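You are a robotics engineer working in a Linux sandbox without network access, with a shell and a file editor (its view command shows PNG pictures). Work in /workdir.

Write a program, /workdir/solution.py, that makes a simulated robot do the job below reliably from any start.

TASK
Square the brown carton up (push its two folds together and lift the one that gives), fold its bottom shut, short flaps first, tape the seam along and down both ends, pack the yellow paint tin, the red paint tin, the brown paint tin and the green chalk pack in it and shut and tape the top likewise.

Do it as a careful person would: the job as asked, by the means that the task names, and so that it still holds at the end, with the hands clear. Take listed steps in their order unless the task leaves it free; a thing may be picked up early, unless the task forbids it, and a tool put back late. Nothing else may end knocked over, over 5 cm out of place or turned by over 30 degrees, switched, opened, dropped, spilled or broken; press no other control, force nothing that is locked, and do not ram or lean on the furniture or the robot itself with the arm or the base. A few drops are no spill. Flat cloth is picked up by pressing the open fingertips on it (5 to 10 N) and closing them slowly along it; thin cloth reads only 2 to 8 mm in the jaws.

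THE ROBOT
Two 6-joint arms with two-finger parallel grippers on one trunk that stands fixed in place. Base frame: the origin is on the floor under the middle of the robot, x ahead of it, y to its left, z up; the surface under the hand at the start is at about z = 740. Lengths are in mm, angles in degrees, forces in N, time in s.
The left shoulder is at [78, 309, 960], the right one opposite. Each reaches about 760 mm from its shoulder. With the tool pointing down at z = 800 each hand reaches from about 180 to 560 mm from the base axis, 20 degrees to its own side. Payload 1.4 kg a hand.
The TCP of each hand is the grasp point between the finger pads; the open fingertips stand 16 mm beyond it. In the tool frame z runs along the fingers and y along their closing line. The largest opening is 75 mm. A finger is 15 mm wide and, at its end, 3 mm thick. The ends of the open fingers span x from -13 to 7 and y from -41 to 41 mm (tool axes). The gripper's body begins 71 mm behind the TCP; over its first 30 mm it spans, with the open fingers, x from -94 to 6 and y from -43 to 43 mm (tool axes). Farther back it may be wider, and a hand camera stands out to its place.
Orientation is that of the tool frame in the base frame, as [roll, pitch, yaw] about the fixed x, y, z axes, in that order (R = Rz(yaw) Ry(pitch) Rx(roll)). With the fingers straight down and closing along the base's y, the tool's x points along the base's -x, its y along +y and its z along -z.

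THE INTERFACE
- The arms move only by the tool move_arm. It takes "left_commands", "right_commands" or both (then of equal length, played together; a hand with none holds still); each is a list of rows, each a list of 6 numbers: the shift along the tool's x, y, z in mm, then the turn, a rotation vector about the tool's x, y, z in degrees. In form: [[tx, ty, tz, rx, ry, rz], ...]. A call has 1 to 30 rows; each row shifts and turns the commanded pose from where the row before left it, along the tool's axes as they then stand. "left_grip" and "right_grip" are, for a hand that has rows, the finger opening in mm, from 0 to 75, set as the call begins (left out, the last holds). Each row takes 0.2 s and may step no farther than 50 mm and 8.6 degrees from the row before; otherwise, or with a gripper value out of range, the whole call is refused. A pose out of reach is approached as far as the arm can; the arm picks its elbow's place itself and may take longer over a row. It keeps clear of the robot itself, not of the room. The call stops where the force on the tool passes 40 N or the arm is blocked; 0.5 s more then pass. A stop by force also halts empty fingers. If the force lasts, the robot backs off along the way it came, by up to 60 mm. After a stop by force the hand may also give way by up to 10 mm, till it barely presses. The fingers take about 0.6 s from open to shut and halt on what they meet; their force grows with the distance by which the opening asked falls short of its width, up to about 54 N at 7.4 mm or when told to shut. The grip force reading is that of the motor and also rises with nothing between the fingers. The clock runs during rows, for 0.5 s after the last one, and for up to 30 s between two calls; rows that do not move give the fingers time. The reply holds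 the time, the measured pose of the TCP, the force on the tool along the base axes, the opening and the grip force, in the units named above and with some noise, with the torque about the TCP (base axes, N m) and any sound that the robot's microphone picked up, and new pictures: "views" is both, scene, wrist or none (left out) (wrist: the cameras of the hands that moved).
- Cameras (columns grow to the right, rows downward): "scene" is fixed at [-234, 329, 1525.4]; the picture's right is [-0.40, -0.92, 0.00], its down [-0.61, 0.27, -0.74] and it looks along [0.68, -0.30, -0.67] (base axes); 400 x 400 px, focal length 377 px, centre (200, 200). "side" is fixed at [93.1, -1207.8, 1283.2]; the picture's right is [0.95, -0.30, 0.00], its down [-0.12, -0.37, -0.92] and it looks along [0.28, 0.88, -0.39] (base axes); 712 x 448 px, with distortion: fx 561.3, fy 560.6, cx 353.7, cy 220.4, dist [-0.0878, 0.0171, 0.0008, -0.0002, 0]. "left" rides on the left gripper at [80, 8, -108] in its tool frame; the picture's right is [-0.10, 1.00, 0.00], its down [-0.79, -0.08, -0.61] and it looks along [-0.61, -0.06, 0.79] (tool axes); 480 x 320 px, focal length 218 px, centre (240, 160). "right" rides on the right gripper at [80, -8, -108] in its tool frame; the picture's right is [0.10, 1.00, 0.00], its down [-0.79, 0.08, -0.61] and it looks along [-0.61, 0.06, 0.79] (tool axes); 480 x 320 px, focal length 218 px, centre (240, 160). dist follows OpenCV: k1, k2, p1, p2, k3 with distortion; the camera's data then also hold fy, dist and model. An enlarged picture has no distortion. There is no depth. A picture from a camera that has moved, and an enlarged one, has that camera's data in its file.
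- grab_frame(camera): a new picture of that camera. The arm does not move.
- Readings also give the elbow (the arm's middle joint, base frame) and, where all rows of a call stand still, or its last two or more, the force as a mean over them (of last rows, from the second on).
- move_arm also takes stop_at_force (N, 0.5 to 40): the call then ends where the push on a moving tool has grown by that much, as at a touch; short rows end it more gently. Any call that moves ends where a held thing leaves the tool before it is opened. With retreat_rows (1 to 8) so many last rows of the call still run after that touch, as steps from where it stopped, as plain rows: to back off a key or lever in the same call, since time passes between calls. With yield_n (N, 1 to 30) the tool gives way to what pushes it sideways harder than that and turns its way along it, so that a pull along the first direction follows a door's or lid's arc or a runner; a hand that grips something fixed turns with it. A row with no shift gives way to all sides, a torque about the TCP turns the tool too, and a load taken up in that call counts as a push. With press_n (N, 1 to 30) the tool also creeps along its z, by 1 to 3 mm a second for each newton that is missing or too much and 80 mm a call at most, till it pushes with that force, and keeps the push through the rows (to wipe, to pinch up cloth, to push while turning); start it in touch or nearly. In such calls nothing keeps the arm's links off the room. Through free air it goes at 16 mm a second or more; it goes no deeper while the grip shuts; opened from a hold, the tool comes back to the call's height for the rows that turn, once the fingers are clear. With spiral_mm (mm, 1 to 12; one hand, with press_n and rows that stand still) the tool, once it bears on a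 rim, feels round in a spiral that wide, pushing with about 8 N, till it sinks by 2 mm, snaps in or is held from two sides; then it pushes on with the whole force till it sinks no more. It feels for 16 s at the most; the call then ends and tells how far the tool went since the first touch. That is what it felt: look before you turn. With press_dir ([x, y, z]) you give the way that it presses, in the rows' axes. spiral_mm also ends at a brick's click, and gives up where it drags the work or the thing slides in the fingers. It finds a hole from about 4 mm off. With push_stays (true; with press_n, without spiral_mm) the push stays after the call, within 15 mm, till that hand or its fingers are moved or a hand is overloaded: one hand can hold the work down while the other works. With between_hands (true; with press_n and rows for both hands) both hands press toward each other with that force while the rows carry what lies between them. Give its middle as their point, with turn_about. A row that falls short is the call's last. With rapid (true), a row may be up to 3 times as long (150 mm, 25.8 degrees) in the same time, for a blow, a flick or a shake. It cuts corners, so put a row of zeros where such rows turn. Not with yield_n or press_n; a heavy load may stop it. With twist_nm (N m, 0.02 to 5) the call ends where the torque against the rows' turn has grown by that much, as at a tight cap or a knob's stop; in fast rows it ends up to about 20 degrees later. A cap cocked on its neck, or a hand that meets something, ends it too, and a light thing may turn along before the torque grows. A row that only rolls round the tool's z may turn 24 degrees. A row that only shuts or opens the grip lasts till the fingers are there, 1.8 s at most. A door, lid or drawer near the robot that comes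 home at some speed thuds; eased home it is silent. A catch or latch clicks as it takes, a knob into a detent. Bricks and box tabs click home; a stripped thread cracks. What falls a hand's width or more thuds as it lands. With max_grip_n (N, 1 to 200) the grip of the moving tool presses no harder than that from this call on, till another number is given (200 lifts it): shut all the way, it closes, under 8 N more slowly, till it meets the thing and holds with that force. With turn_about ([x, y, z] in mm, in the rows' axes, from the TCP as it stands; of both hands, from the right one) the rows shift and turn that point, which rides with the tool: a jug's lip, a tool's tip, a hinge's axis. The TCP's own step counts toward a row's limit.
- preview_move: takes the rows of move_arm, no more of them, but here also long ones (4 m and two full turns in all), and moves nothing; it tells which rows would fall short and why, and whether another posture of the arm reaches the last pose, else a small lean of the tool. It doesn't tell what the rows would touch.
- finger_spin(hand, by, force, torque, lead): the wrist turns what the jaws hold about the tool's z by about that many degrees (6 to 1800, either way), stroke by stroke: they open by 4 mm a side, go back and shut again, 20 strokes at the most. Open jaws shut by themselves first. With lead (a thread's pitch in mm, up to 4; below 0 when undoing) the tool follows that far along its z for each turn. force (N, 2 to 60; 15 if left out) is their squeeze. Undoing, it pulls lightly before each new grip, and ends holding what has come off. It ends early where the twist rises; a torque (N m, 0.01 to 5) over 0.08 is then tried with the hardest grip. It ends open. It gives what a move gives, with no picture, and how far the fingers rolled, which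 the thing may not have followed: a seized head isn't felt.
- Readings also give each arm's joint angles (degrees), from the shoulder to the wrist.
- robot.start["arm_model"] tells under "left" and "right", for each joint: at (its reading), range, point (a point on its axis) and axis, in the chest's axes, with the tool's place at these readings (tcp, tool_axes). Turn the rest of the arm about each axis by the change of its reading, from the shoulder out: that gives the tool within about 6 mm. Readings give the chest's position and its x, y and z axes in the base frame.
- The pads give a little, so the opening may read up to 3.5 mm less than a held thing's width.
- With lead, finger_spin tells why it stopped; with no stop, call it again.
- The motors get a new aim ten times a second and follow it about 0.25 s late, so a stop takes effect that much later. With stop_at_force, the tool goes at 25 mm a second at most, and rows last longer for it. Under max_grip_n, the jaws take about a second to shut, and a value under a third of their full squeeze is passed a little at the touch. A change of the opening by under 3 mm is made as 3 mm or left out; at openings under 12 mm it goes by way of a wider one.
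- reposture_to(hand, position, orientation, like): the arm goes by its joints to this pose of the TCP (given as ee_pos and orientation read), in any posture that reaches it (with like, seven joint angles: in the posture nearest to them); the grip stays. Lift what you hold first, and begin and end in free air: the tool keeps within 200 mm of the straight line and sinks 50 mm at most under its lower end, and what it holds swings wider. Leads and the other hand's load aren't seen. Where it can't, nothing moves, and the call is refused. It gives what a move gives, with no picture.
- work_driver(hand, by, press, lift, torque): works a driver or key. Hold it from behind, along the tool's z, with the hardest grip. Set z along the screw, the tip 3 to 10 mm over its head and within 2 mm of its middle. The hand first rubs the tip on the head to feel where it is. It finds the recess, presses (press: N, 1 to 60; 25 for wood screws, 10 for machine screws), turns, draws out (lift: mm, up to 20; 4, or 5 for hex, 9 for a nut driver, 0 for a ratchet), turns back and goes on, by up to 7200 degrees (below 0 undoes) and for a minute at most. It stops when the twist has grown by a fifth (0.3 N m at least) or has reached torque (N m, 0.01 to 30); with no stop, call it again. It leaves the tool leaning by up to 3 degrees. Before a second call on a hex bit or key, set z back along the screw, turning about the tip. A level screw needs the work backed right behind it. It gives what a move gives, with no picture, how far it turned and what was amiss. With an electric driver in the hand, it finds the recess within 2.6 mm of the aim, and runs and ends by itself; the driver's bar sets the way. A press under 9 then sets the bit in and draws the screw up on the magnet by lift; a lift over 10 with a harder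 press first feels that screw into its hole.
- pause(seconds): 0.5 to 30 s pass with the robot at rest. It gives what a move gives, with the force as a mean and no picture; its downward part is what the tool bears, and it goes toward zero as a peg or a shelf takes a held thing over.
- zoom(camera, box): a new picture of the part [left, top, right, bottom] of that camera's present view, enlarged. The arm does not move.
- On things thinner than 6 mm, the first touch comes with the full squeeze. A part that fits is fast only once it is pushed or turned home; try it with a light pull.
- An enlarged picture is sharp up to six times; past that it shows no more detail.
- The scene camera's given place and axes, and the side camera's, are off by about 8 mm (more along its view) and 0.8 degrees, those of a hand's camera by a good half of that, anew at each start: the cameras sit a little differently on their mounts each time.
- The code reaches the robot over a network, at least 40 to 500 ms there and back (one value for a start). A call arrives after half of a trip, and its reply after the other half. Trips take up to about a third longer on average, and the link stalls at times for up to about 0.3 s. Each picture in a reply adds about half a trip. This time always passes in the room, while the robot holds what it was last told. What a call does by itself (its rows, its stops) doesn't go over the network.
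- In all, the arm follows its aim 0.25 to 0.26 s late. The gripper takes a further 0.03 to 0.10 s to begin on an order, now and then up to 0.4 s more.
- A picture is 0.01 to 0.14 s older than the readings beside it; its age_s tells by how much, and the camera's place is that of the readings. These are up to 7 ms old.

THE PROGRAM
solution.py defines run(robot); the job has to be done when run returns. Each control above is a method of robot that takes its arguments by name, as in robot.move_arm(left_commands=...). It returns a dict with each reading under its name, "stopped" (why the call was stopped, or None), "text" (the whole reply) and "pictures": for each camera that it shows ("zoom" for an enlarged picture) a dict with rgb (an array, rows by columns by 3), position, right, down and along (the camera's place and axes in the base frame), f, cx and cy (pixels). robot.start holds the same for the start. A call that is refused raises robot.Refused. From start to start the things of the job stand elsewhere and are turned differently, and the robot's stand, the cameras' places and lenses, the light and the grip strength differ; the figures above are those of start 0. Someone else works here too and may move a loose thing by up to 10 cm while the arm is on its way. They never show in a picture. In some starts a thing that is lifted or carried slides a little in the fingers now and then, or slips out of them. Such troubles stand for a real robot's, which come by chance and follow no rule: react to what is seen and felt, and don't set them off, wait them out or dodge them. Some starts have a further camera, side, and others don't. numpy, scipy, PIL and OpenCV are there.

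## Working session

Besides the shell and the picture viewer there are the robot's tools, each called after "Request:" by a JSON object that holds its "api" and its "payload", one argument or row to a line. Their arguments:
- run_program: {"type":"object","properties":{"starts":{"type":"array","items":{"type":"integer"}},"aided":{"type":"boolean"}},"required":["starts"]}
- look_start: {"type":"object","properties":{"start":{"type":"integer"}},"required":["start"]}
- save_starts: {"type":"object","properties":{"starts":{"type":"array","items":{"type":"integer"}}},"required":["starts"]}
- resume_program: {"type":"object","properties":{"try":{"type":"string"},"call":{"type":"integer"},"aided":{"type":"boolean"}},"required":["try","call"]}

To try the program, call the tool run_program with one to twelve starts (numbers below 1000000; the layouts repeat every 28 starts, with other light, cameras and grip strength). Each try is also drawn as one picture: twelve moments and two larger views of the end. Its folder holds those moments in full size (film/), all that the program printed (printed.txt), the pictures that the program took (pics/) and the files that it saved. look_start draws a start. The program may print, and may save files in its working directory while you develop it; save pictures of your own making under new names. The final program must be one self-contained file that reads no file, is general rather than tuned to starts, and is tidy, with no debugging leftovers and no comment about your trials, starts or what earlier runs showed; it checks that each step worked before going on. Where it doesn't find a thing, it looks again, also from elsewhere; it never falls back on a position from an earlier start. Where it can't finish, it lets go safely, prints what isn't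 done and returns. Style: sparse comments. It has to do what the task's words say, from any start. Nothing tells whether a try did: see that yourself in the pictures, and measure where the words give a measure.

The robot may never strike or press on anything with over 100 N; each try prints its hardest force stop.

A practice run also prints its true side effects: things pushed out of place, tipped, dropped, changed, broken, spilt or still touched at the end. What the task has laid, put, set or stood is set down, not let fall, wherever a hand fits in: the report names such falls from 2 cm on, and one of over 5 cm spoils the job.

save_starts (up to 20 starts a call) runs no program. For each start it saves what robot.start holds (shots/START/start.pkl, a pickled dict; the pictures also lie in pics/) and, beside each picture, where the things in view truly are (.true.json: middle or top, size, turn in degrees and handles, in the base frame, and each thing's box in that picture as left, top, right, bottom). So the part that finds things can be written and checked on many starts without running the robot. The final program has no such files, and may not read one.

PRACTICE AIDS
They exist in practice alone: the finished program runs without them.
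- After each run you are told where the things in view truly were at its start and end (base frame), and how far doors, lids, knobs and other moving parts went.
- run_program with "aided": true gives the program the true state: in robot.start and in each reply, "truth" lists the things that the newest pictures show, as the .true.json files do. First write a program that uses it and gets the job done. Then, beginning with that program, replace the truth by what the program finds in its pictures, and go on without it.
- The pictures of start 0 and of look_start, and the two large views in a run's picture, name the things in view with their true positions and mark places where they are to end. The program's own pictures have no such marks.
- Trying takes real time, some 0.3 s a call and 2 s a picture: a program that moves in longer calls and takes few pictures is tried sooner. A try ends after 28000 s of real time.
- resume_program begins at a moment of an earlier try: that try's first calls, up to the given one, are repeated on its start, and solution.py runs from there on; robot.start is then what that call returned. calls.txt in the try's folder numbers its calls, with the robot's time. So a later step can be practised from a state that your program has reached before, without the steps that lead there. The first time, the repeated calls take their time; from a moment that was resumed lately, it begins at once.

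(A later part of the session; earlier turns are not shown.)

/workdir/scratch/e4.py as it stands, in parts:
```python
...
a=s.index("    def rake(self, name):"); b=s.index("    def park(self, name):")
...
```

```bash
cd /workdir; diff -r scratch/src_v3 src
```

```text
diff -r scratch/src_v3/20_sight.py src/20_sight.py
163a164
> HANDLE = slab((-190, -64), (-34.5, -14), (15, 43))
334,336c335,339
<         colour, shapes = 'red', [[drum(37, (54, 55)), slab((-190, -64), (-34.5, -14), (15, 43))]]
<         inside = np.vstack([drum(22, [55], 90), slab((-180, -145, -110, -74), [-23], [35])])
<         outside = np.vstack([drum(55, [55], 90), slab((-165, -105), (-60, 14), [35]), slab((-203, -52), [-23], [35])])
---
>         colour, shapes = 'red', [[HANDLE] if fallen else [drum(37, (54, 55)), HANDLE]]
>         inside = slab((-180, -145, -110, -74), [-23], [35])
>         outside = np.vstack([slab((-165, -105), (-60, 14), [35]), slab((-203, -52), [-23], [35])])
>         if not fallen:
>             inside, outside = np.vstack([drum(22, [55], 90), inside]), np.vstack([drum(55, [55], 90), outside])
353a357,367
> 
> 
> def find_overturned_gun(views, spots):
>     """The tape gun with its side plate up. Its handle gives the place, the rim of its roll which way it points."""
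>     spot, seen = find_thing(views, 'gun', spots, fallen=True)
>     if seen < 0.35:
>         return None
>     other = V(*level(*spot)(-254, -48, 0)[:2], wrap(spot[2] + 180), spot[3])
>     rim = drum(48, [54])[14:23] + (0, -48, 0)
>     share, k = max((colour_at(views, 'card', level(*x)(rim)).mean(), k) for k, x in enumerate((spot, other)))
>     return (spot, other)[k] if share > 0.3 else None
diff -r scratch/src_v3/30_poses.py src/30_poses.py
16a17,18
> HANDLE_END, GUN_LENGTH = V(-168, -24, 29), 290
> HANGING = V(*[(0, 0, z, 30) for z in range(0, 100, 30)], *[(0, y, z, 35) for y in (-45, 45) for z in (150, 205, 260)])
40a43,48
> 
> 
> def laying_down(spot, roll, hang, angle, above=0):
>     """The hand on the handle's end while the tape gun stands on its nose, at an angle from the plumb line."""
>     point = HANDLE_END * (1, 1, sin(angle)) + GUN_LENGTH * V(1 - sin(angle), 0, cos(angle)) + above * UP
>     return level(*spot) @ Pose(point, Ry(-35) @ Rz(roll) @ DOWN @ Ry(-hang * ramp(angle, 80, 45)))
diff -r scratch/src_v3/40_job.py src/40_job.py
143a144
>         """A thing's spot in these pictures, if they show it, and whether it is the tape gun and lies overturned."""
148a150
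>         likely = spots
150c152
<             spots = around(hunt(views, 'red', drum(25, [55], 60), drum(58, [55], 45), spots)[1], 10, 10)
---
>             likely = around(hunt(views, 'red', drum(25, [55], 60), drum(58, [55], 45), spots)[1], 10, 10)
152c154
<             spot, seen = find_thing(views, name, spots, fallen=fallen)
---
>             spot, seen = find_thing(views, name, likely, fallen=fallen)
154,155c156,159
<                 return spot
<         return None
---
>                 return spot, None
>         if name == 'gun' and name in self.spots:
>             return find_overturned_gun(views, spots[spots[:, 1] < 100]), True
>         return None, None
178c182
<             spot = self.search(name, views) if views else None
---
>             spot, fallen = self.search(name, views) if views else (None, None)
180c184
<                 return self.note(name, *self.examine(name, spot)) if astray and name in TINS else self.note(name, spot)
---
>                 return self.note(name, *(self.examine(name, spot) if astray and name in TINS else (spot, fallen)))
352,353c356,362
<         x, y = self.spots[name][:2]
<         top = level(x, y, atan(y - 250, x - 400), TABLE + SIZES[name][2])
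---
>         x, y, yaw = self.spots[name][:3]
>         side, goal, way, press, steepest = 'left', (400, 250), 120, 6, 60
>         if name == 'gun':
>             goal, _ = best_of(product((420, 450, 390), (-450, -490, -530, -410)), lambda goal: (
>                 15, self.on_table([goal])[0] - 20, self.clearance(block_of(name, (*goal, yaw)), name)))
>             side, way, press, steepest = 'right', min(120, np.hypot(x - goal[0], y - goal[1])), 12, 48
>         top = level(x, y, atan(y - goal[1], x - goal[0]), TABLE + SIZES[name][2])
359c368
<             return 10, *(self.room(name, left=(at(lean, out, z), SHUT)) for out, z in product((5, -120), (0, 50)))
---
>             return 10, *(self.room(name, **{side: (at(lean, out, z), SHUT)}) for out, z in product((5, -way), (0, 50)))
361,369c370,377
<         headings = atan(y - 300, x - 60) + V(0, -30, 30, -60, 60, -85, 85, -110, 110)
<         lean, _ = best_of(product(headings, range(30, 61, 3)), margins)
<         self.report('rake', name, lean, _)  #DEV
<         self.travel('left', at(lean, 5, 50), 14, ignore=[name])
<         self.move(left=at(lean, 5, 15), step=12)
<         self.settle('left', within=2)
<         drawn = at(lean, -120, 0, 6).pushing(-2 * top.R[:, 0])
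<         self.move(left=[at(lean, 5, 0, 6), drawn, at(lean, -120, 0), at(lean, -120, 60)], step=8)
<         self.note(name, (*top(-120, 0, 0)[:2], self.spots[name][2]))
---
>         headings = atan(y - 300 * SIDE[side], x - 60) + V(0, -30, 30, -60, 60, -85, 85, -110, 110)
>         lean, _ = best_of(product(headings, range(30, steepest + 1, 3)), margins)
>         self.travel(side, at(lean, 5, 50), 14, ignore=[name])
>         self.move(**{side: at(lean, 5, 15)}, step=12)
>         self.settle(side, within=2)
>         drawn = at(lean, -way, 0, press).pushing(-press / 3 * top.R[:, 0])
>         self.move(**{side: [at(lean, 5, 0, press), drawn, at(lean, -way, 0), at(lean, -way, 60)]}, step=8)
>         self.note(name, (*top(-way, 0, 0)[:2], yaw))
370a379,388
>         if name == 'gun':  # its handle may have pushed the carton
>             self.look()
> 
>     def fetch(self, side, name, choose):
>         """Lifts a thing, drawing it nearer first where choose has no grip for it."""
>         for _ in range(3):
>             if self.pick(side, name, choose):
>                 return
>             self.rake(name)
>         raise Trouble(f'the {GOODS.get(name, "tape gun")} is out of reach')
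378,383c396
<         for _ in range(3):
<             if self.pick('left', name, choose):
<                 break
<             self.rake(name)
<         else:
<             raise Trouble(f'the {GOODS[name]} is out of reach')
---
>         self.fetch('left', name, choose)
411c424
<         def margins(x):
---
>         def margins(heading, x):
413c426
<                 yield from self.reach('right', 'gun', end, carrying('gun', 0, x[0]))
---
>                 yield from self.reach('right', 'gun', end, carrying('gun', heading, x[0]))
415c428,441
<         self.pick('right', 'gun', lambda: carrying('gun', 0, nearest(margins, [25], [5], [4])[0][0]))
---
>         def choose():
>             if self.fallen['gun']:
>                 raise Trouble('the tape gun lies overturned')
>             found = []
>             for heading, tilt in ((0, 25), (180, 0)):
>                 x, margin = nearest(partial(margins, heading), [tilt], [5], [4])
>                 grip = carrying('gun', heading, x[0])
>                 if min(self.reach('right', 'gun', self.spots['gun'], grip)) > -5:
>                     found.append((min(margin, 0), grip))
>             return max(found, key=lambda option: option[0], default=(0, None))[1]
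> 
>         if self.fallen['gun']:
>             self.turn_gun_back()
>         self.fetch('right', 'gun', choose)
419a446,483
> 
>     def turn_gun_back(self):
>         """Held by the handle's end, the tape gun swings in the jaws till it hangs, and is laid down the other way."""
>         def choose():
>             grips = (Pose(HANDLE_END, hand(*x)) for x in product((0, 180), (5, 15, -5, 25, -15)))
>             grip, margin = best_of(grips, lambda grip: [10, *self.reach('right', 'gun', self.spots['gun'], grip)])
>             return grip if margin > -3 else None
> 
>         def margins(spot):
>             yield 12
>             yield (self.on_table([spot])[0] - 30) / 3
>             yield self.clearance(block_of('gun', spot)) / 2
>             for x in ((35, 45), (45, 0), (65, 0), (90, 0)):
>                 yield self.room(right=(laying_down(spot, roll, hang, *x), OPEN))
> 
>         self.fetch('right', 'gun', choose)
>         arm, roll = self.right, 180 * (self.grips['right'][1].R[1, 1] > 0)
>         heading, bearing = atan(arm.aim.R[1, 1], arm.aim.R[0, 1]) - 90, atan(arm.aim.p[1] + 300, arm.aim.p[0] - 60)
>         high = level(60, -300, bearing) @ Pose((350, 0, GUN_LENGTH + 45), Ry(-22) @ hand(heading - bearing, 0))
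>         hang = atan(-high.R[2, 0], -high.R[2, 2])
>         spot, _ = best_of(product((520, 480, 440, 560), (-500, -540, -460), range(-150, 100, 15)), margins)
>         try:
>             arm.held = np.c_[HANGING[:, :3] @ Ry(hang).T, HANGING[:, 3]]
>             arm.load = GUN_WEIGHT, Ry(hang) @ V(0, 0, 160)
>             self.move(right=high, step=15)
>             for force in (40, 28, 21, 16, 200):
>                 self.move(right=high, max_grip_n=force, rest=5)
>             self.travel('right', laying_down(spot, roll, hang, 35, 45))
>             self.move(right=[laying_down(spot, roll, hang, *x) for x in ((35, 10), (45, 0))], step=10)
>             arm.load = None
>             self.move(right=[laying_down(spot, roll, hang, a) for a in range(50, 91, 5)], step=12, max_grip_n=16)
>         finally:
>             self.empty('right')
>             self.note('gun', spot)
>             self.move(right=arm.aim, max_grip_n=200)
>         self.grip('right', 75)
>         self.move(right=(arm.aim @ Pose((0, 0, -50))).moved(0, 0, 40))
>         self.locate('gun')
diff -r scratch/src_v3/50_steps.py src/50_steps.py
78c78
<         if np.hypot(*(here - spot(x))[:2]) > 70 or min(margins(here)) < min(2, margin - 3):
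---
>         if self.fallen['gun'] or np.hypot(*(here - spot(x))[:2]) > 70 or min(margins(here)) < min(2, margin - 3):
268c268,269
<         self.pick('right', 'gun', lambda: TAPING)
---
>         if not self.pick('right', 'gun', lambda: None if self.fallen['gun'] else TAPING):
>             raise Trouble('the tape gun lies overturned')
```

```bash
cd /workdir; sed -n 1,110p src/20_sight.py
```

```text
# ---------------------------------------------------------------- sight

SHEET = Pose((0, -96.5, 0), Rx(63))
FLAT = 2.2


def ramp(x, low, high):
    return np.clip((x - low) / (high - low), 0, 1)


def sample(image, pixels):
    flat = (pixels.reshape(-1, pixels.shape[-2], 2) - 0.5).astype(np.float32)
    values = cv2.remap(image, flat, None, cv2.INTER_LINEAR)
    return values.reshape(pixels.shape[:-1] + image.shape[2:])


class View:
    """A hand camera's picture, with a map for each colour, judged against the pale table."""

    def __init__(self, picture, arm):
        self.arm, self.q = arm, arm.q
        self.f, self.centre = picture['f'], V(picture['cx'], picture['cy'])
        self.rgb = cv2.GaussianBlur(picture['rgb'].astype(np.float32), (0, 0), 0.7)
        tone = np.log(self.rgb + 4)
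        tone -= np.median(tone[tone[..., 2] >= np.percentile(tone[..., 2], 88)], axis=0)
        a, b, light = tone[..., 0] - tone[..., 1], tone[..., 1] - tone[..., 2], tone.mean(2)
        hue, depth = atan(b, a), np.hypot(a, b)

        def colour(low, high, pale, deep):
            off = np.abs(wrap(hue - (low + high) / 2)) - (high - low) / 2
            return ramp(off, 10, 0) * ramp(depth, pale, deep)

        self.maps = {
            'card': colour(44, 70, 0.08, 0.28),
            'tape': colour(48, 68, 0.42, 0.55),
            'yellow': colour(72, 90, 0.3, 0.7) * ramp(light, -1.3, -1.0),
            'red': colour(-8, 15, 0.15, 0.4),
            'brown': colour(24, 40, 0.08, 0.25) * ramp(light, -0.2, -0.45),
            'green': colour(112, 150, 0.12, 0.35),
            'pale': ramp(depth, 0.2, 0.12) * ramp(light, -0.6, -0.4),
            'ink': ramp(light, -0.2, -0.45)}
        robot = np.uint8((light < -0.9) & (b < 0.08) & (a < 0.08))
        self.light, self.shown = light, np.float32(1 - cv2.dilate(cv2.erode(robot, np.ones((5, 5))), np.ones((11, 11))))

    def camera(self):
        return self.arm.true(self.q) @ self.arm.mount

    def project(self, points):
        p = self.camera().inverse()(points)
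        return self.centre + self.f * p[..., :2] / np.maximum(p[..., 2:], 1)

    def outline(self, parts):
        """Points along the silhouette of convex parts: the two corners that each lies between, its share and normal."""
        pixels = self.project(np.vstack(parts))
        starts = np.cumsum([0] + [len(part) for part in parts])
        hulls = [i + cv2.convexHull(np.float32(pixels[i:j]), returnPoints=False)[:, 0]
                 for i, j in zip(starts, starts[1:])]
        rows = []
        for hull in hulls:
            for i, j in zip(hull, np.roll(hull, -1)):
                n = int(min(np.linalg.norm(pixels[j] - pixels[i]), 600) / 5 + 0.7)
                rows += [(i, j, (k + 0.5) / n) for k in range(n)]
        i, j, t = np.reshape(rows, (-1, 3)).T
        i, j, t = np.int32(i), np.int32(j), t[:, None]
        corners = np.vstack(parts)
        points = self.project(corners[i] * (1 - t) + corners[j] * t)
        normals = unit(pixels[j] - pixels[i]) @ [[0, -1], [1, 0]]
        keep = ((points > 2) & (points < 2 * self.centre - 2)).all(1)
        for hull in hulls:
            edges = pixels[np.roll(hull, -1)] - pixels[hull]
            for out in (1, 3):
                spokes = (points + out * normals)[:, None] - pixels[hull]
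                keep &= (spokes[..., 0] * edges[:, 1] - spokes[..., 1] * edges[:, 0]).max(1) > 0
        return i[keep], j[keep], t[keep], points[keep], normals[keep]

    def edges(self, parts, colour, reach):
        """The outline's points that have an edge of this colour within reach, with where it lies, and their share."""
        i, j, t, points, normals = self.outline(parts)
        if not len(i):
            return i, j, t, points, normals, 0
        steps = np.arange(-reach - 4, reach + 4.1, 0.5)
        lines = points[:, None] + steps[:, None] * normals[:, None]
        like, shown = sample(self.maps[colour], lines), sample(self.shown, lines)
        window = lambda values, start: np.stack([values[:, start + k:len(steps) - 16 + start + k] for k in range(6)])
        clear = np.minimum(window(shown, 1).min(0), window(shown, 10).min(0)) > 0.9
        score = (window(like, 1).mean(0) - window(like, 10).mean(0)) * clear
        best = (score * (1 - 0.4 * (steps[8:-8] / reach) ** 2)).argmax(1)
        good = score[np.arange(len(i)), best] > 0.35
        near = points + steps[8 + best, None] * normals
        fine = np.arange(-3, 3.1, 0.25)
        rgb = sample(self.rgb, near[:, None] + fine[:, None] * normals[:, None])
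        slope = np.einsum('nkc,nc->nk', rgb[:, 4:] - rgb[:, :-4], rgb[:, -1] - rgb[:, 0])
        weight = np.maximum(slope - 0.6 * slope.max(1, keepdims=True), 1e-6)
        found = near + (weight @ fine[2:-2] / weight.sum(1))[:, None] * normals
        return i[good], j[good], t[good], found[good], normals[good], clear[:, len(steps) // 2 - 8].sum()


def fit(views, shape, colour, x, spread, reaches=(25, 16, 10, 6, 4, 2.5)):
    """Fits the silhouette of shape(x) to the views. Returns x and the share of the outline that is seen there."""
    x, spread = np.array(x, float), np.array(spread, float)
    prior = x.copy()
    for reach in reaches:
        parts = shape(x)
        matches = [view.edges(parts, colour, reach) for view in views]

        def misses(x):
            corners = np.vstack(shape(x))
            return np.concatenate([((view.project(corners[i] * (1 - t) + corners[j] * t) - found) * normals).sum(1)
```

```bash
cd /workdir; sed -n 150,170p src/20_sight.py; sed -n 280,405p src/20_sight.py; sed -n 120,200p src/40_job.py; cat scratch/flip_test.py; cat scratch/replay.py; cat scratch/m5.py
```

```text
def around(spot, radius, step):
    return grid(spot[0] + V(-radius, radius), spot[1] + V(-radius, radius), step)


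def slab(xs, ys, zs):
    return V(*[(x, y, z) for x in xs for y in ys for z in zs])


def drum(radius, zs, step=15):
    return V(*[(radius * cos(a), radius * sin(a), z) for a in range(0, 360, step) for z in zs])


LID, LABEL, ON_SIDE = drum(25, (30, 38)), drum(23, (3.5, 30)), Pose((-19, 0, 25), Ry(90))
HANDLE = slab((-190, -64), (-34.5, -14), (15, 43))


@dataclass(frozen=True)
class Carton:
    """Where the carton rests and how it is folded.

        labels = cv2.connectedComponents(np.uint8(dark[y - 130:y + 130, x - 160:x + 160]))[1]
        rows, columns = np.nonzero(labels == 1 + np.bincount(labels.ravel(), minlength=2)[1:].argmax())
        if len(rows) < 50 or rows.min() == 0:
            return None
        top = rows < rows.min() + 14
        pixel = V(columns[top].mean() + x - 159.5, rows[top].mean() + y - 129.5) / 4
        ray = unit(view.arm.mount.R @ V(*(pixel - view.centre), view.f))
        square = np.eye(3) - np.outer(ray, ray)
        across, sums = across + square, sums + square @ tip
    seat = np.linalg.solve(across, sums)
    return seat if np.linalg.norm(seat - view.arm.told.p) < 20 else None


def fit_arms(views, spot):
    """Fits both arms' joint offsets, bases and camera mounts to pictures of the flat carton."""
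    arms = list(dict.fromkeys(view.arm for view in views))
    mounts, spread = [], [30, 30, 6, 1]
    for arm in arms:
        seat = camera_place([view for view in views if view.arm is arm])
        mounts.append(Pose(arm.mount.p if seat is None else seat, arm.mount.R))
        spread += [1.2] * 3 + [3] * 3 + [10, 4, 8] + [5 if seat is None else 0.7] * 3 + [0.5] * 3

    def shape(x):
        for arm, mount, own in zip(arms, mounts, x[4:].reshape(len(arms), -1)):
            arm.offset, arm.base, arm.mount = own[:6], own[6:9], mount @ Pose(own[9:12], turn(own[12:]))
        return [part + x[3] * unit((part - V(*x[:2], 0)) * (1, 1, 0)) for part in Carton(*x[:3]).parts]

    x, seen = fit(views, shape, 'card', np.r_[spot, np.zeros(len(spread) - 3)], spread, (50, 40, 30, 20, 12, 7, 4, 2.5))
    shape(x)
    return x[:3], seen


def find_flat(views):
    """The flat carton's x, y and yaw, roughly."""
    inside = slab((-150, -75, 0, 75, 150), (-100, -35, 35, 100), [8])
    outside = np.vstack([slab((-195, 195), (-100, -35, 35, 100), [8]), slab((-150, -75, 0, 75, 150), (-145, 145), [8])])
    _, x = hunt(views, 'card', inside, outside, grid((220, 720), (-480, 200), 20), range(-140, 40, 10))
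    score, x = hunt(views, 'card', inside, outside, around(x, 30, 10), x[2] + np.arange(-9, 10, 3))
    return x if score > 0.4 else None


def turned_round(views, flat):
    """Whether the slots in the flat carton's upper layer show that it lies the other way round."""
    def slot(u):
        lines = level(*flat)(slab(u + np.arange(-6, 7), np.r_[-115:-55:10, 65:125:10], [10])).reshape(13, -1, 3)
        light = np.sum([sample(view.light * view.shown, view.project(lines)).mean(1) for view in views], axis=0)
        return light.min() - np.median(light)

    return slot(30) < slot(-30)


def find_thing(views, name, spots, old=None, fallen=False):
    """A thing's x, y, yaw and the height at which it seems to stand, and the share of its outline that is seen."""
    colour, turns = name, [np.arange(-180, 180, 10) if old is None else V(0, -10, 10)]
    if name == 'gun':
        colour, shapes = 'red', [[HANDLE] if fallen else [drum(37, (54, 55)), HANDLE]]
        inside = slab((-180, -145, -110, -74), [-23], [35])
        outside = np.vstack([slab((-165, -105), (-60, 14), [35]), slab((-203, -52), [-23], [35])])
        if not fallen:
            inside, outside = np.vstack([drum(22, [55], 90), inside]), np.vstack([drum(55, [55], 90), outside])
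    elif name == 'green':
        turns, shapes = np.arange(-105, 75, 15).reshape(4, 3), [[slab((-37.5, 37.5), (-22.5, 22.5), (0, 26))]]
        inside = slab((-30, 0, 30), (-15, 15), [22])
        outside = np.vstack([slab((-25, 25), (-38, 38), [22]), drum(55, [22], 180)])
    elif fallen:
        turns = np.arange(0, 360, 15).reshape(12, 2) if old is None else []
        shapes = [[ON_SIDE(LID), ON_SIDE(LABEL)], [ON_SIDE(LID)]]
        inside, outside = slab([15], (-12, 0, 12), [44]), drum(44, [25], 45)
    else:  # a tin's label goes only part of the way round, so its lid may be all that has its colour
        turns, shapes = [V(0)], [[LID, LABEL], [LID]]
        inside, outside = np.vstack([drum(17, [37], 45), [0, 0, 37]]), drum(34, [37], 45)
    spread = 8, 8, 10 if fallen or name in ('gun', 'green') else 0.001, 3
    found = [hunt(views, colour, inside, outside, spots, yaws + (0 if old is None else old[2])) for yaws in turns]
    starts = [x for score, x in found if score > 0.35] + [old] * (old is not None)
    reaches = (6, 4, 3, 3) if old is None else (14, 9, 6, 4, 3, 3)
    return max((fit(views, lambda x: [level(*x)(part) for part in parts], colour, [*start[:3], TABLE], spread, reaches)
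                for start in starts for parts in shapes), key=lambda found: found[1], default=(None, 0))


def find_overturned_gun(views, spots):
    """The tape gun with its side plate up. Its handle gives the place, the rim of its roll which way it points."""
    spot, seen = find_thing(views, 'gun', spots, fallen=True)
    if seen < 0.35:
        return None
    other = V(*level(*spot)(-254, -48, 0)[:2], wrap(spot[2] + 180), spot[3])
    rim = drum(48, [54])[14:23] + (0, -48, 0)
    share, k = max((colour_at(views, 'card', level(*x)(rim)).mean(), k) for k, x in enumerate((spot, other)))
    return (spot, other)[k] if share > 0.3 else None


def find_grip(view, grip, spread):
    """The hold on the tape gun by the edge of its roll: how far it is shifted and turned in the jaws from this one."""
    def held(x):
        return grip @ Pose(x[:3], Ry(x[3]))

    def roll(x):
        return [(view.arm.true(view.q) @ held(x).inverse())(drum(55, (5, 53), 10))]

    x, seen = max((fit([view], roll, colour, np.zeros(4), spread, (20, 14, 9, 6, 4, 3)) for colour in ('tape', 'card')),
                  key=lambda found: found[1])
    print('grip', x, seen)  #DEV
    if seen < 0.3 or abs(x[3]) > 12:
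        raise Trouble('the tape gun has slipped in the hand')
    return held(x)


def find_leaflet(views):
    """The leaning leaflet's x, y and yaw, by its two rows of drawings."""
    inside = SHEET(slab(np.add.outer((-146, -49, 49, 146), (-22, 22)).ravel(), (65, 200), [0]))
    outside = SHEET(np.vstack([slab((-146, -49, 49, 146), (15, 122), [0]), slab((-205, 205), (65, 200), [0])]))
    _, x = hunt(views, 'ink', inside, outside, grid((550, 950), (-500, 200), 16), range(-130, -49, 8))
    score, x = hunt(views, 'ink', inside, outside, around(x, 20, 5), x[2] + np.arange(-8, 9, 2))
    find_leaflet.score = score  #DEV
    return x if score > 0.4 else None


def find_table(views, spot):
    """The outline of the table top on which this spot lies."""
    points = grid((100, 800), (-800, 800), 5).reshape(141, -1, 3)
    pale, card = colour_at(views, 'pale', points), colour_at(views, 'card', points)
    flat = np.hypot(*(points - spot)[..., :2].T).T < 100
    top = cv2.morphologyEx(np.uint8((pale > 0.6) | flat), cv2.MORPH_OPEN, np.ones((5, 5)))
    covered = np.uint8((card > 0.6) & (points[..., 1] < spot[1] + 250))
    labels = cv2.connectedComponents(cv2.dilate(top, np.ones((3, 3))) | covered)[1]
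    mine = (labels == np.median(labels[flat])) & (pale > 0.6) & (top > 0)
    return cv2.convexHull(np.float32(points[mine][:, :2]))

    def survey(self):
        """Finds the table and all that stands on it."""
        views = self.glances()
        flat = find_flat(views)
        if flat is None:
            for side, s in SIDE.items():
                views += self.study(side, V(450, 150 * s, TABLE), 3)
            flat = find_flat(views)
        if flat is None:
            raise Trouble('the flat carton is not to be seen')
        self.calibrate(views, flat, 5)
        self.table = find_table(views, V(*flat[:2], TABLE))
        leaflet = find_leaflet(views)
        if leaflet is None:
            leaflet = find_leaflet(views + [view for side in SIDE for view in self.study(side, V(650, -150, TABLE), 2)])
        if leaflet is not None:
            self.note('leaflet', leaflet)
        for name in ('gun', *GOODS):
            self.locate(name, views)
        del self.blocks['unseen']
        self.report('survey', self.spots)  #DEV

    def search(self, name, views):
        """A thing's spot in these pictures, if they show it, and whether it is the tape gun and lies overturned."""
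        spots = grid((200, 820), (-750, 550), 10)
        spots = spots[self.on_table(spots) > 0]
        for other in {'gun', 'leaflet', 'carton'} & set(self.blocks) - {name}:
            block = self.blocks[other]
            spots = spots[(np.abs(block.pose.inverse()(spots + 30 * UP)) > block.half + 5).any(1)]
        likely = spots
        if name == 'gun':
            likely = around(hunt(views, 'red', drum(25, [55], 60), drum(58, [55], 45), spots)[1], 10, 10)
        for fallen in (False, True)[:1 + (name in TINS)]:
            spot, seen = find_thing(views, name, likely, fallen=fallen)
            if seen > 0.35:
                return spot, None
        if name == 'gun' and name in self.spots:
            return find_overturned_gun(views, spots[spots[:, 1] < 100]), True
        return None, None

    def examine(self, name, spot):
        """Looks at a tin from three sides to tell whether it stands or has fallen over."""
        point, bearing = V(*spot[:2], TABLE + 25), atan(spot[1] - 300, spot[0] - 60)
        views = [view for swing in (-55, 0, 55) for view in self.view('left', point, bearing + swing, 260, 35)]
        if views:
            standing, seen = find_thing(views, name, around(spot, 30, 5))
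            lying, more = find_thing(views, name, around(spot, 30, 5), fallen=True)
            self.report('fallen', name, standing, seen, lying, more, views=views)  #DEV
            if max(seen, more) > 0.35:
                return (lying, True) if more > seen + 0.1 else (standing, False)
        return spot, None

    def locate(self, name, views=()):
        """Finds a thing in these pictures, or else in new ones from ever more places."""
        side = 'right' if name == 'gun' else 'left'
        views, s, astray = list(views), SIDE[side], name in self.spots
        places = [(side, 450, 350 * s), (side, 600, 120 * s), (side, 330, 100 * s), (side, 550, 550 * s),
                  (OTHER[side], 450, -200 * s)]
        if astray:
            places.insert(0, (side, *self.spots[name][:2]))
        while True:
            spot, fallen = self.search(name, views) if views else (None, None)
            if spot is not None:
                return self.note(name, *(self.examine(name, spot) if astray and name in TINS else (spot, fallen)))
            if not places:
                raise Trouble(f'the {GOODS.get(name, "tape gun")} is not to be seen')
            eye, x, y = places.pop(0)
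            views += self.view(eye, V(x, y, TABLE), atan(y - 300 * SIDE[eye], x - 60), 350, 20)
            if eye != side:
                self.rest(eye)

    def look(self):
        """Finds the carton, in the state that the last move was to bring about or in the one before."""
        guesses, self.views = self.expected + [self.carton], []
        self.blocks['carton'] = guesses[0].block
        self.rest()
        for swing in (45, 10):
            for side, s in SIDE.items():
                self.views += self.view(side, guesses[0].block.pose.p, -swing * s)
                self.rest(side)


def run(robot):
    import traceback
    np.set_printoptions(precision=0, suppress=True)
    job = Job(robot)
    job.rest()
    job.survey()
    home = job.spots['gun'].copy()
    cases = [(600, -420, 150), (500, -520, 70), (480, -520, -100), None, (560, -480, -150), (560, -450, 30)]
    case = cases[int(robot.start['left_ee_pos'][0] * 10) % 6]
    lift, move = job.lift, job.move

    def told(side, name, grip):
        r = lift(side, name, grip)
        print('  lift', r, grip.p, 'heading', round(atan(grip.R[1, 1], grip.R[0, 1]) - 90), 'z', grip.R[:, 2] * 100)
        return r

    def moved(*a, **k):
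        move(*a, **k)
        if 'max_grip_n' in k or len(job.right.held) == len(HANGING):
            r = job.reply
            print('    ', k.get('max_grip_n'), job.right.pose.p, job.right.aim.p, r['right_gripper_width'], r['right_finger_force'], r['right_contact_force'], r.get('sound'))
            if k.get('max_grip_n') != 28:
                robot.grab_frame(camera='scene')
    job.lift, job.move = told, moved

    def stray():
        if case:
            grips = [Pose((-102, -24, 29), hand(*x)) for x in product((0, 180), (5, 15, 25, -5))]
            job.fetch('right', 'gun', lambda: best_of(grips, lambda g: [m for s in (job.spots['gun'], case) for m in job.reach('right', 'gun', s, g)])[0])
            job.still_there, keep = (lambda *a: False), job.still_there
            try:
                job.put('right', V(*case))
            finally:
                job.still_there = keep

    for what, step in (('park', job.park_gun), ('flip', job.turn_gun_back), ('stray', stray), ('park', job.park_gun), ('home', job.return_gun)):
        try:
            step()
        except Exception:
            print(traceback.format_exc()[-400:])
            job.let_go()
        print(what, job.spots['gun'], job.fallen['gun'], 'case', case, 'home', home, 't', round(job.reply['time_s']))
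exec(open('/workdir/tools/data.py').read())
import json,os
sys.path.insert(0,'/workdir/tools')
from tru import shot
def pics(run):
    out=[]
    for f in sorted(glob.glob(f'/workdir/runs/{run}/pics/*.json')):
        n,side=os.path.basename(f)[:-5].split('_')
        if side in SIDE:
            d=json.load(open(f)); d['rgb']=cv2.imread(f[:-5]+'.png')[...,::-1].copy(); out.append((int(n),side,d))
    return out
def make(run,start):
    class R: n=0; Refused=KeyError
    R.start=pickle.load(open(f'/workdir/shots/{start}/start.pkl','rb'))
    j=Job(R); j.report=lambda w,*a,views=None,guesses=None:print('  ',w,*a); return j
def mkview(j,side,d):
    arm=j.arms[side]; cam=Pose(d['position'],Rotation.from_matrix(np.c_[d['right'],d['down'],d['along']]).as_matrix())
    arm.q=ik(side,cam@arm.told.inverse()); return View(d,arm)
import glob,os,cv2,numpy as np,sys
def num(p): return int(os.path.basename(p).split('_')[0])
ps=[p for p in sorted(glob.glob(f'runs/{sys.argv[1]}/pics/*.png'),key=num) if int(sys.argv[2])<=num(p)<=int(sys.argv[3])][:24]
t=[]
for p in ps:
    im=cv2.imread(p)
    if 'scene' in p: im=im[60:260,100:400]
    im=cv2.resize(im,(330,220)); cv2.putText(im,os.path.basename(p),(4,16),0,0.5,(0,0,255),1); t.append(im)
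while len(t)%5: t.append(np.zeros_like(t[0]))
cv2.imwrite('scratch/a.png',np.vstack([np.hstack(t[k:k+5]) for k in range(0,len(t),5)]))
```

```bash
cd /workdir; grep -n "def colour_at" -A14 src/20_sight.py; grep -n "def still_there" -A28 src/40_job.py; for s in 0 7 5 21; do echo == $s; grep -v '^ ' runs/136_start$s/printed.txt | head -20; ls runs/136_start$s/pics/*.png | sed 's/.*pics.//' | sort -n | tr '\n' ' '; echo; done
```

```text
126:def colour_at(views, colour, points):
127-    """The mean of a colour over the views that show these points."""
128-    total, count = 0, 0
129-    for view in views:
130-        pixels = view.project(points)
131-        shown = sample(view.shown, pixels)
132-        total, count = total + shown * sample(view.maps[colour], pixels), count + shown
133-    return total / np.maximum(count, 0.5)
134-
135-
136-def hunt(views, colour, inside, outside, spots, yaws=(0,)):
137-    """The spot and yaw at which a pattern's inside points best show a colour and its outside points don't."""
138-    best = (-np.inf, None)
139-    for yaw in yaws:
140-        like = colour_at(views, colour, np.float32(spots[:, None] + np.vstack([inside, outside]) @ Rz(yaw).T))
235:    def still_there(self, side, name):
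236-        old, fallen, views = self.spots[name], self.fallen[name], [self.snap(side)]
237-        spot, seen = find_thing(views, name, around(old, 20, 5), old, fallen)
238-        self.report('close', name, old, spot, seen, views=views)  #DEV
239-        if seen < 0.35 or np.hypot(*spot[:2] - old[:2]) > 20 or abs(spot[2] - old[2]) > 25:
240-            return False
241-        in_doubt = name in TINS and fallen is None and seen < 0.8
242-        if in_doubt and find_thing(views, name, around(old, 20, 5), fallen=True)[1] > seen + 0.1:
243-            return False
244-        self.note(name, spot, fallen)
245-        return True
246-
247-    def lift(self, side, name, grip):
248-        arm, pose = self.arms[side], level(*self.spots[name]) @ grip
249-        self.move(**{side: pose @ Pose((0, 0, -14))}, step=10)
250-        self.settle(side, within=1)
251-        self.move(**{side: pose}, step=7)
252-        self.grip(side, 0)
253-        if self.holds(side, name):
254-            if grip is TAPING:
255-                grip = find_grip(self.snap(side), grip, (6, 3, 6, 0.001))
256-            else:
257-                grip = grip.moved(0, 0, arm.pose.p[2] - pose.p[2])
258-            arm.held, self.grips[side] = balls_of(name, grip), (name, grip)
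259-            arm.load = (GUN_WEIGHT, grip.inverse()(GUN_MIDDLE)) if name == 'gun' else None
260-            with suppress(Trouble):
261-                self.move(**{side: [pose.moved(0, 0, 15), pose.moved(0, 0, 48)]}, step=12)
262-            if self.holds(side, name):
263-                del self.blocks[name]
== 0
park [ 396. -592.   44.  741.] None case (560, -480, -150) home [ 506. -581.   -8.  739.] t 105
flip [ 423. -539.   14.  737.] True case (560, -480, -150) home [ 506. -581.   -8.  739.] t 161
end(commands, rest, **options)
<run_path>.Trouble: the arm was stopped (stopped in row 3 (right hand): the force on the tool passed its limit at 40 N (the readings are from after the stop); the commanded pose is now the measured one)

stray [ 449. -523.    5.  736.] True case (560, -480, -150) home [ 506. -581.   -8.  739.] t 233
park [ 396. -590.   44.  741.] None case (560, -480, -150) home [ 506. -581.   -8.  739.] t 318
home [ 504. -588.   -8.  741.] None case (560, -480, -150) home [ 506. -581.   -8.  739.] t 349
000_left.png 000_right.png 000_scene.png 000_side.png 004_left.png 007_left.png 009_left.png 013_right.png 015_right.png 018_right.png 022_left.png 024_left.png 027_left.png 029_left.png 032_left.png 036_right.png 038_right.png 041_right.png 044_right.png 046_right.png 051_right.png 053_right.png 078_right.png 082_right.png 084_right.png 097_scene.png 099_scene.png 102_scene.png 104_scene.png 106_scene.png 110_scene.png 112_scene.png 114_scene.png 116_scene.png 121_right.png 123_right.png 125_right.png 139_right.png 141_right.png 143_right.png 156_right.png 159_right.png 161_right.png 174_right.png 176_right.png 178_right.png 196_right.png 198_right.png 210_scene.png 212_scene.png 215_scene.png 217_scene.png 219_scene.png 221_scene.png 223_scene.png 225_scene.png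 227_scene.png 231_right.png 233_right.png 235_right.png 258_right.png 261_right.png 263_right.png 286_right.png 
== 7
park [ 373. -551.   50.  740.] None case (600, -420, 150) home [ 483. -537.    5.  742.] t 119
flip [ 423. -485.   35.  738.] True case (600, -420, 150) home [ 483. -537.    5.  742.] t 184
.put('right', V(*case))
<run_path>.Trouble: out of reach

stray [ 428. -498.   32.  738.] None case (600, -420, 150) home [ 483. -537.    5.  742.] t 219
park [ 381. -541.   52.  738.] None case (600, -420, 150) home [ 483. -537.    5.  742.] t 253
n
<run_path>.Trouble: the tape gun lies overturned

home [ 384. -532.   46.  739.] True case (600, -420, 150) home [ 483. -537.    5.  742.] t 281
000_left.png 000_right.png 000_scene.png 000_side.png 004_left.png 007_left.png 009_left.png 013_right.png 015_right.png 018_right.png 022_left.png 024_left.png 027_left.png 030_left.png 032_left.png 036_right.png 039_right.png 041_right.png 045_right.png 047_right.png 052_right.png 054_right.png 079_right.png 083_right.png 085_right.png 098_scene.png 100_scene.png 103_scene.png 105_scene.png 107_scene.png 111_scene.png 113_scene.png 115_scene.png 117_scene.png 122_right.png 124_right.png 126_right.png 128_right.png 153_right.png 156_right.png 158_right.png 181_right.png 185_right.png 187_right.png 200_right.png 
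== 5
park [ 372. -549.   49.  741.] None case (560, -450, 30) home [ 470. -406.   27.  740.] t 112
flip [ 402. -205.  106.  740.] True case (560, -450, 30) home [ 470. -406.   27.  740.] t 158
y", line 2146, in run
<run_path>.Trouble: the tape gun is not to be seen

stray [ 560. -450.   30.] None case (560, -450, 30) home [ 470. -406.   27.  740.] t 211
hift_gun(spot(x))
<run_path>.Trouble: the tape gun is not to be seen

park [ 374. -552.   50.] None case (560, -450, 30) home [ 470. -406.   27.  740.] t 262
~~~~~^^^^^^^^^^^^^^^^^^^^^^^^
<run_path>.Trouble: the tape gun is not to be seen

home [ 374. -552.   50.] None case (560, -450, 30) home [ 470. -406.   27.  740.] t 293
000_left.png 000_right.png 000_scene.png 000_side.png 005_left.png 007_left.png 010_left.png 013_right.png 016_right.png 018_right.png 022_left.png 025_left.png 028_left.png 030_left.png 033_left.png 038_right.png 040_right.png 043_right.png 046_right.png 048_right.png 053_right.png 055_right.png 079_right.png 083_right.png 085_right.png 094_scene.png 096_scene.png 099_scene.png 101_scene.png 103_scene.png 105_scene.png 107_scene.png 109_scene.png 111_scene.png 115_right.png 118_right.png 120_right.png 144_right.png 147_right.png 149_right.png 151_right.png 153_right.png 156_left.png 164_right.png 166_right.png 185_right.png 188_right.png 190_right.png 192_right.png 194_right.png 196_right.png 199_left.png 206_right.png 210_right.png 212_right.png 214_right.png 216_right.png 218_right.png 220_left.png 
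== 21
park [ 376. -555.   49.  744.] None case (500, -520, 70) home [ 602. -432.    8.  742.] t 110
flip [ 476. -494.   30.  739.] True case (500, -520, 70) home [ 602. -432.    8.  742.] t 165
stray [ 491. -509.   69.  740.] True case (500, -520, 70) home [ 602. -432.    8.  742.] t 223
park [ 374. -551.   51.  744.] None case (500, -520, 70) home [ 602. -432.    8.  742.] t 312
home [ 605. -437.    7.  742.] None case (500, -520, 70) home [ 602. -432.    8.  742.] t 339
000_left.png 000_right.png 000_scene.png 000_side.png 004_left.png 007_left.png 009_left.png 013_right.png 015_right.png 018_right.png 022_left.png 024_left.png 027_left.png 030_left.png 032_left.png 036_right.png 039_right.png 041_right.png 045_right.png 047_right.png 052_right.png 054_right.png 077_right.png 081_right.png 083_right.png 096_scene.png 098_scene.png 101_scene.png 103_scene.png 105_scene.png 109_scene.png 111_scene.png 113_scene.png 115_scene.png 120_right.png 122_right.png 124_right.png 138_right.png 140_right.png 144_right.png 146_right.png 168_right.png 170_right.png 172_right.png 185_scene.png 187_scene.png 190_scene.png 192_scene.png 194_scene.png 197_scene.png 199_scene.png 201_scene.png 203_scene.png 207_right.png 209_right.png 211_right.png 234_right.png 237_right.png 239_right.png 256_right.png 
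```

```bash
cd /workdir; cat tools/data.py | head -30; grep -n "def calibrate" -A22 src/40_job.py; cat > scratch/mm.py <<'E'
import cv2,numpy as np
L=[('136_start0',121),('136_start0',123),('136_start0',125),('136_start7',122),('136_start7',124),('136_start5',115),('136_start5',118),('136_start21',120),('136_start21',144),('131_start139',1056),('131_start139',1058),('131_start139',1082)]
t=[]
for r,n in L:
    im=cv2.imread(f'runs/{r}/pics/{n:03d}_right.png')
    if im is None: im=np.zeros((320,480,3),np.uint8)
    cv2.putText(im,f'{r} {n}',(4,16),0,0.5,(0,0,255),1); t.append(im)
cv2.imwrite('scratch/a.png',np.vstack([np.hstack(t[k:k+3]) for k in range(0,len(t),3)]))
E
python scratch/mm.py
```

```text
import pickle,glob,sys,time
exec(compile(''.join(open(f'/workdir/src/{f}.py').read() for f in ('10_base','20_sight','30_poses','40_job','50_steps')),'all.py','exec'))
np.set_printoptions(precision=1,suppress=True,linewidth=200)
class Un(pickle.Unpickler):
    def find_class(s,mod,name): return globals()[name] if name in ('Pose','Block','Arm','Carton','View') else super().find_class(mod,name)
def load(path):
    what,a,k,vs,arms,gauge,T=Un(open(path,'rb')).load(); views=[]
    for side,q,png,f,c in vs:
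        arms[side].q=q; v=View(dict(rgb=cv2.imdecode(png,1),f=f,cx=c[0],cy=c[1]),arms[side]); views.append(v)
    return a,k,views,gauge,T
def files(run,what='*'): return sorted(glob.glob(f'/workdir/runs/{run}*/v_*_{what}.pkl'))
def paint(v,parts,colour,reach=3,scale=1):
    im=cv2.resize(np.uint8(v.rgb*(0.6+0.4*v.shown[...,None])),None,fx=scale,fy=scale)
    if parts is not None:
        for p in v.outline(parts)[3]: cv2.circle(im,np.int32(p*scale).tolist(),1,(0,0,255),-1)
        for p in v.edges(parts,colour,reach)[3]: cv2.circle(im,np.int32(p*scale).tolist(),1,(255,0,255),-1)
    return im
def mont(ims,cols=3,out='/workdir/scratch/a.png'):
    ims=list(ims); ims+=[ims[0]*0]*(-len(ims)%cols)
    cv2.imwrite(out,np.vstack([np.hstack(ims[i:i+cols]) for i in range(0,len(ims),cols)])[...,::-1])
109:    def calibrate(self, views, flat, count):
110-        """Calibrates the arms on the flat carton, by these pictures and so many more from each hand."""
111-        for side in SIDE:
112-            views += self.study(side, V(*flat[:2], TABLE), count)
113-        flat, seen = fit_arms(views, flat)
114-        self.report('calibrate', flat, seen, views=views)  #DEV
115-        for arm in self.arms.values():
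116-            arm.aim = arm.true(arm.q_aim)
117-        if seen < 0.8:
118-            raise Trouble('the flat carton does not look as it should')
119-        self.note_carton(Carton(*flat[:2], wrap(flat[2] + 180 * turned_round(views, flat) + 90) - 90))
120-
121-    def survey(self):
122-        """Finds the table and all that stands on it."""
123-        views = self.glances()
124-        flat = find_flat(views)
125-        if flat is None:
126-            for side, s in SIDE.items():
127-                views += self.study(side, V(450, 150 * s, TABLE), 3)
128-            flat = find_flat(views)
129-        if flat is None:
130-            raise Trouble('the flat carton is not to be seen')
131-        self.calibrate(views, flat, 5)
```

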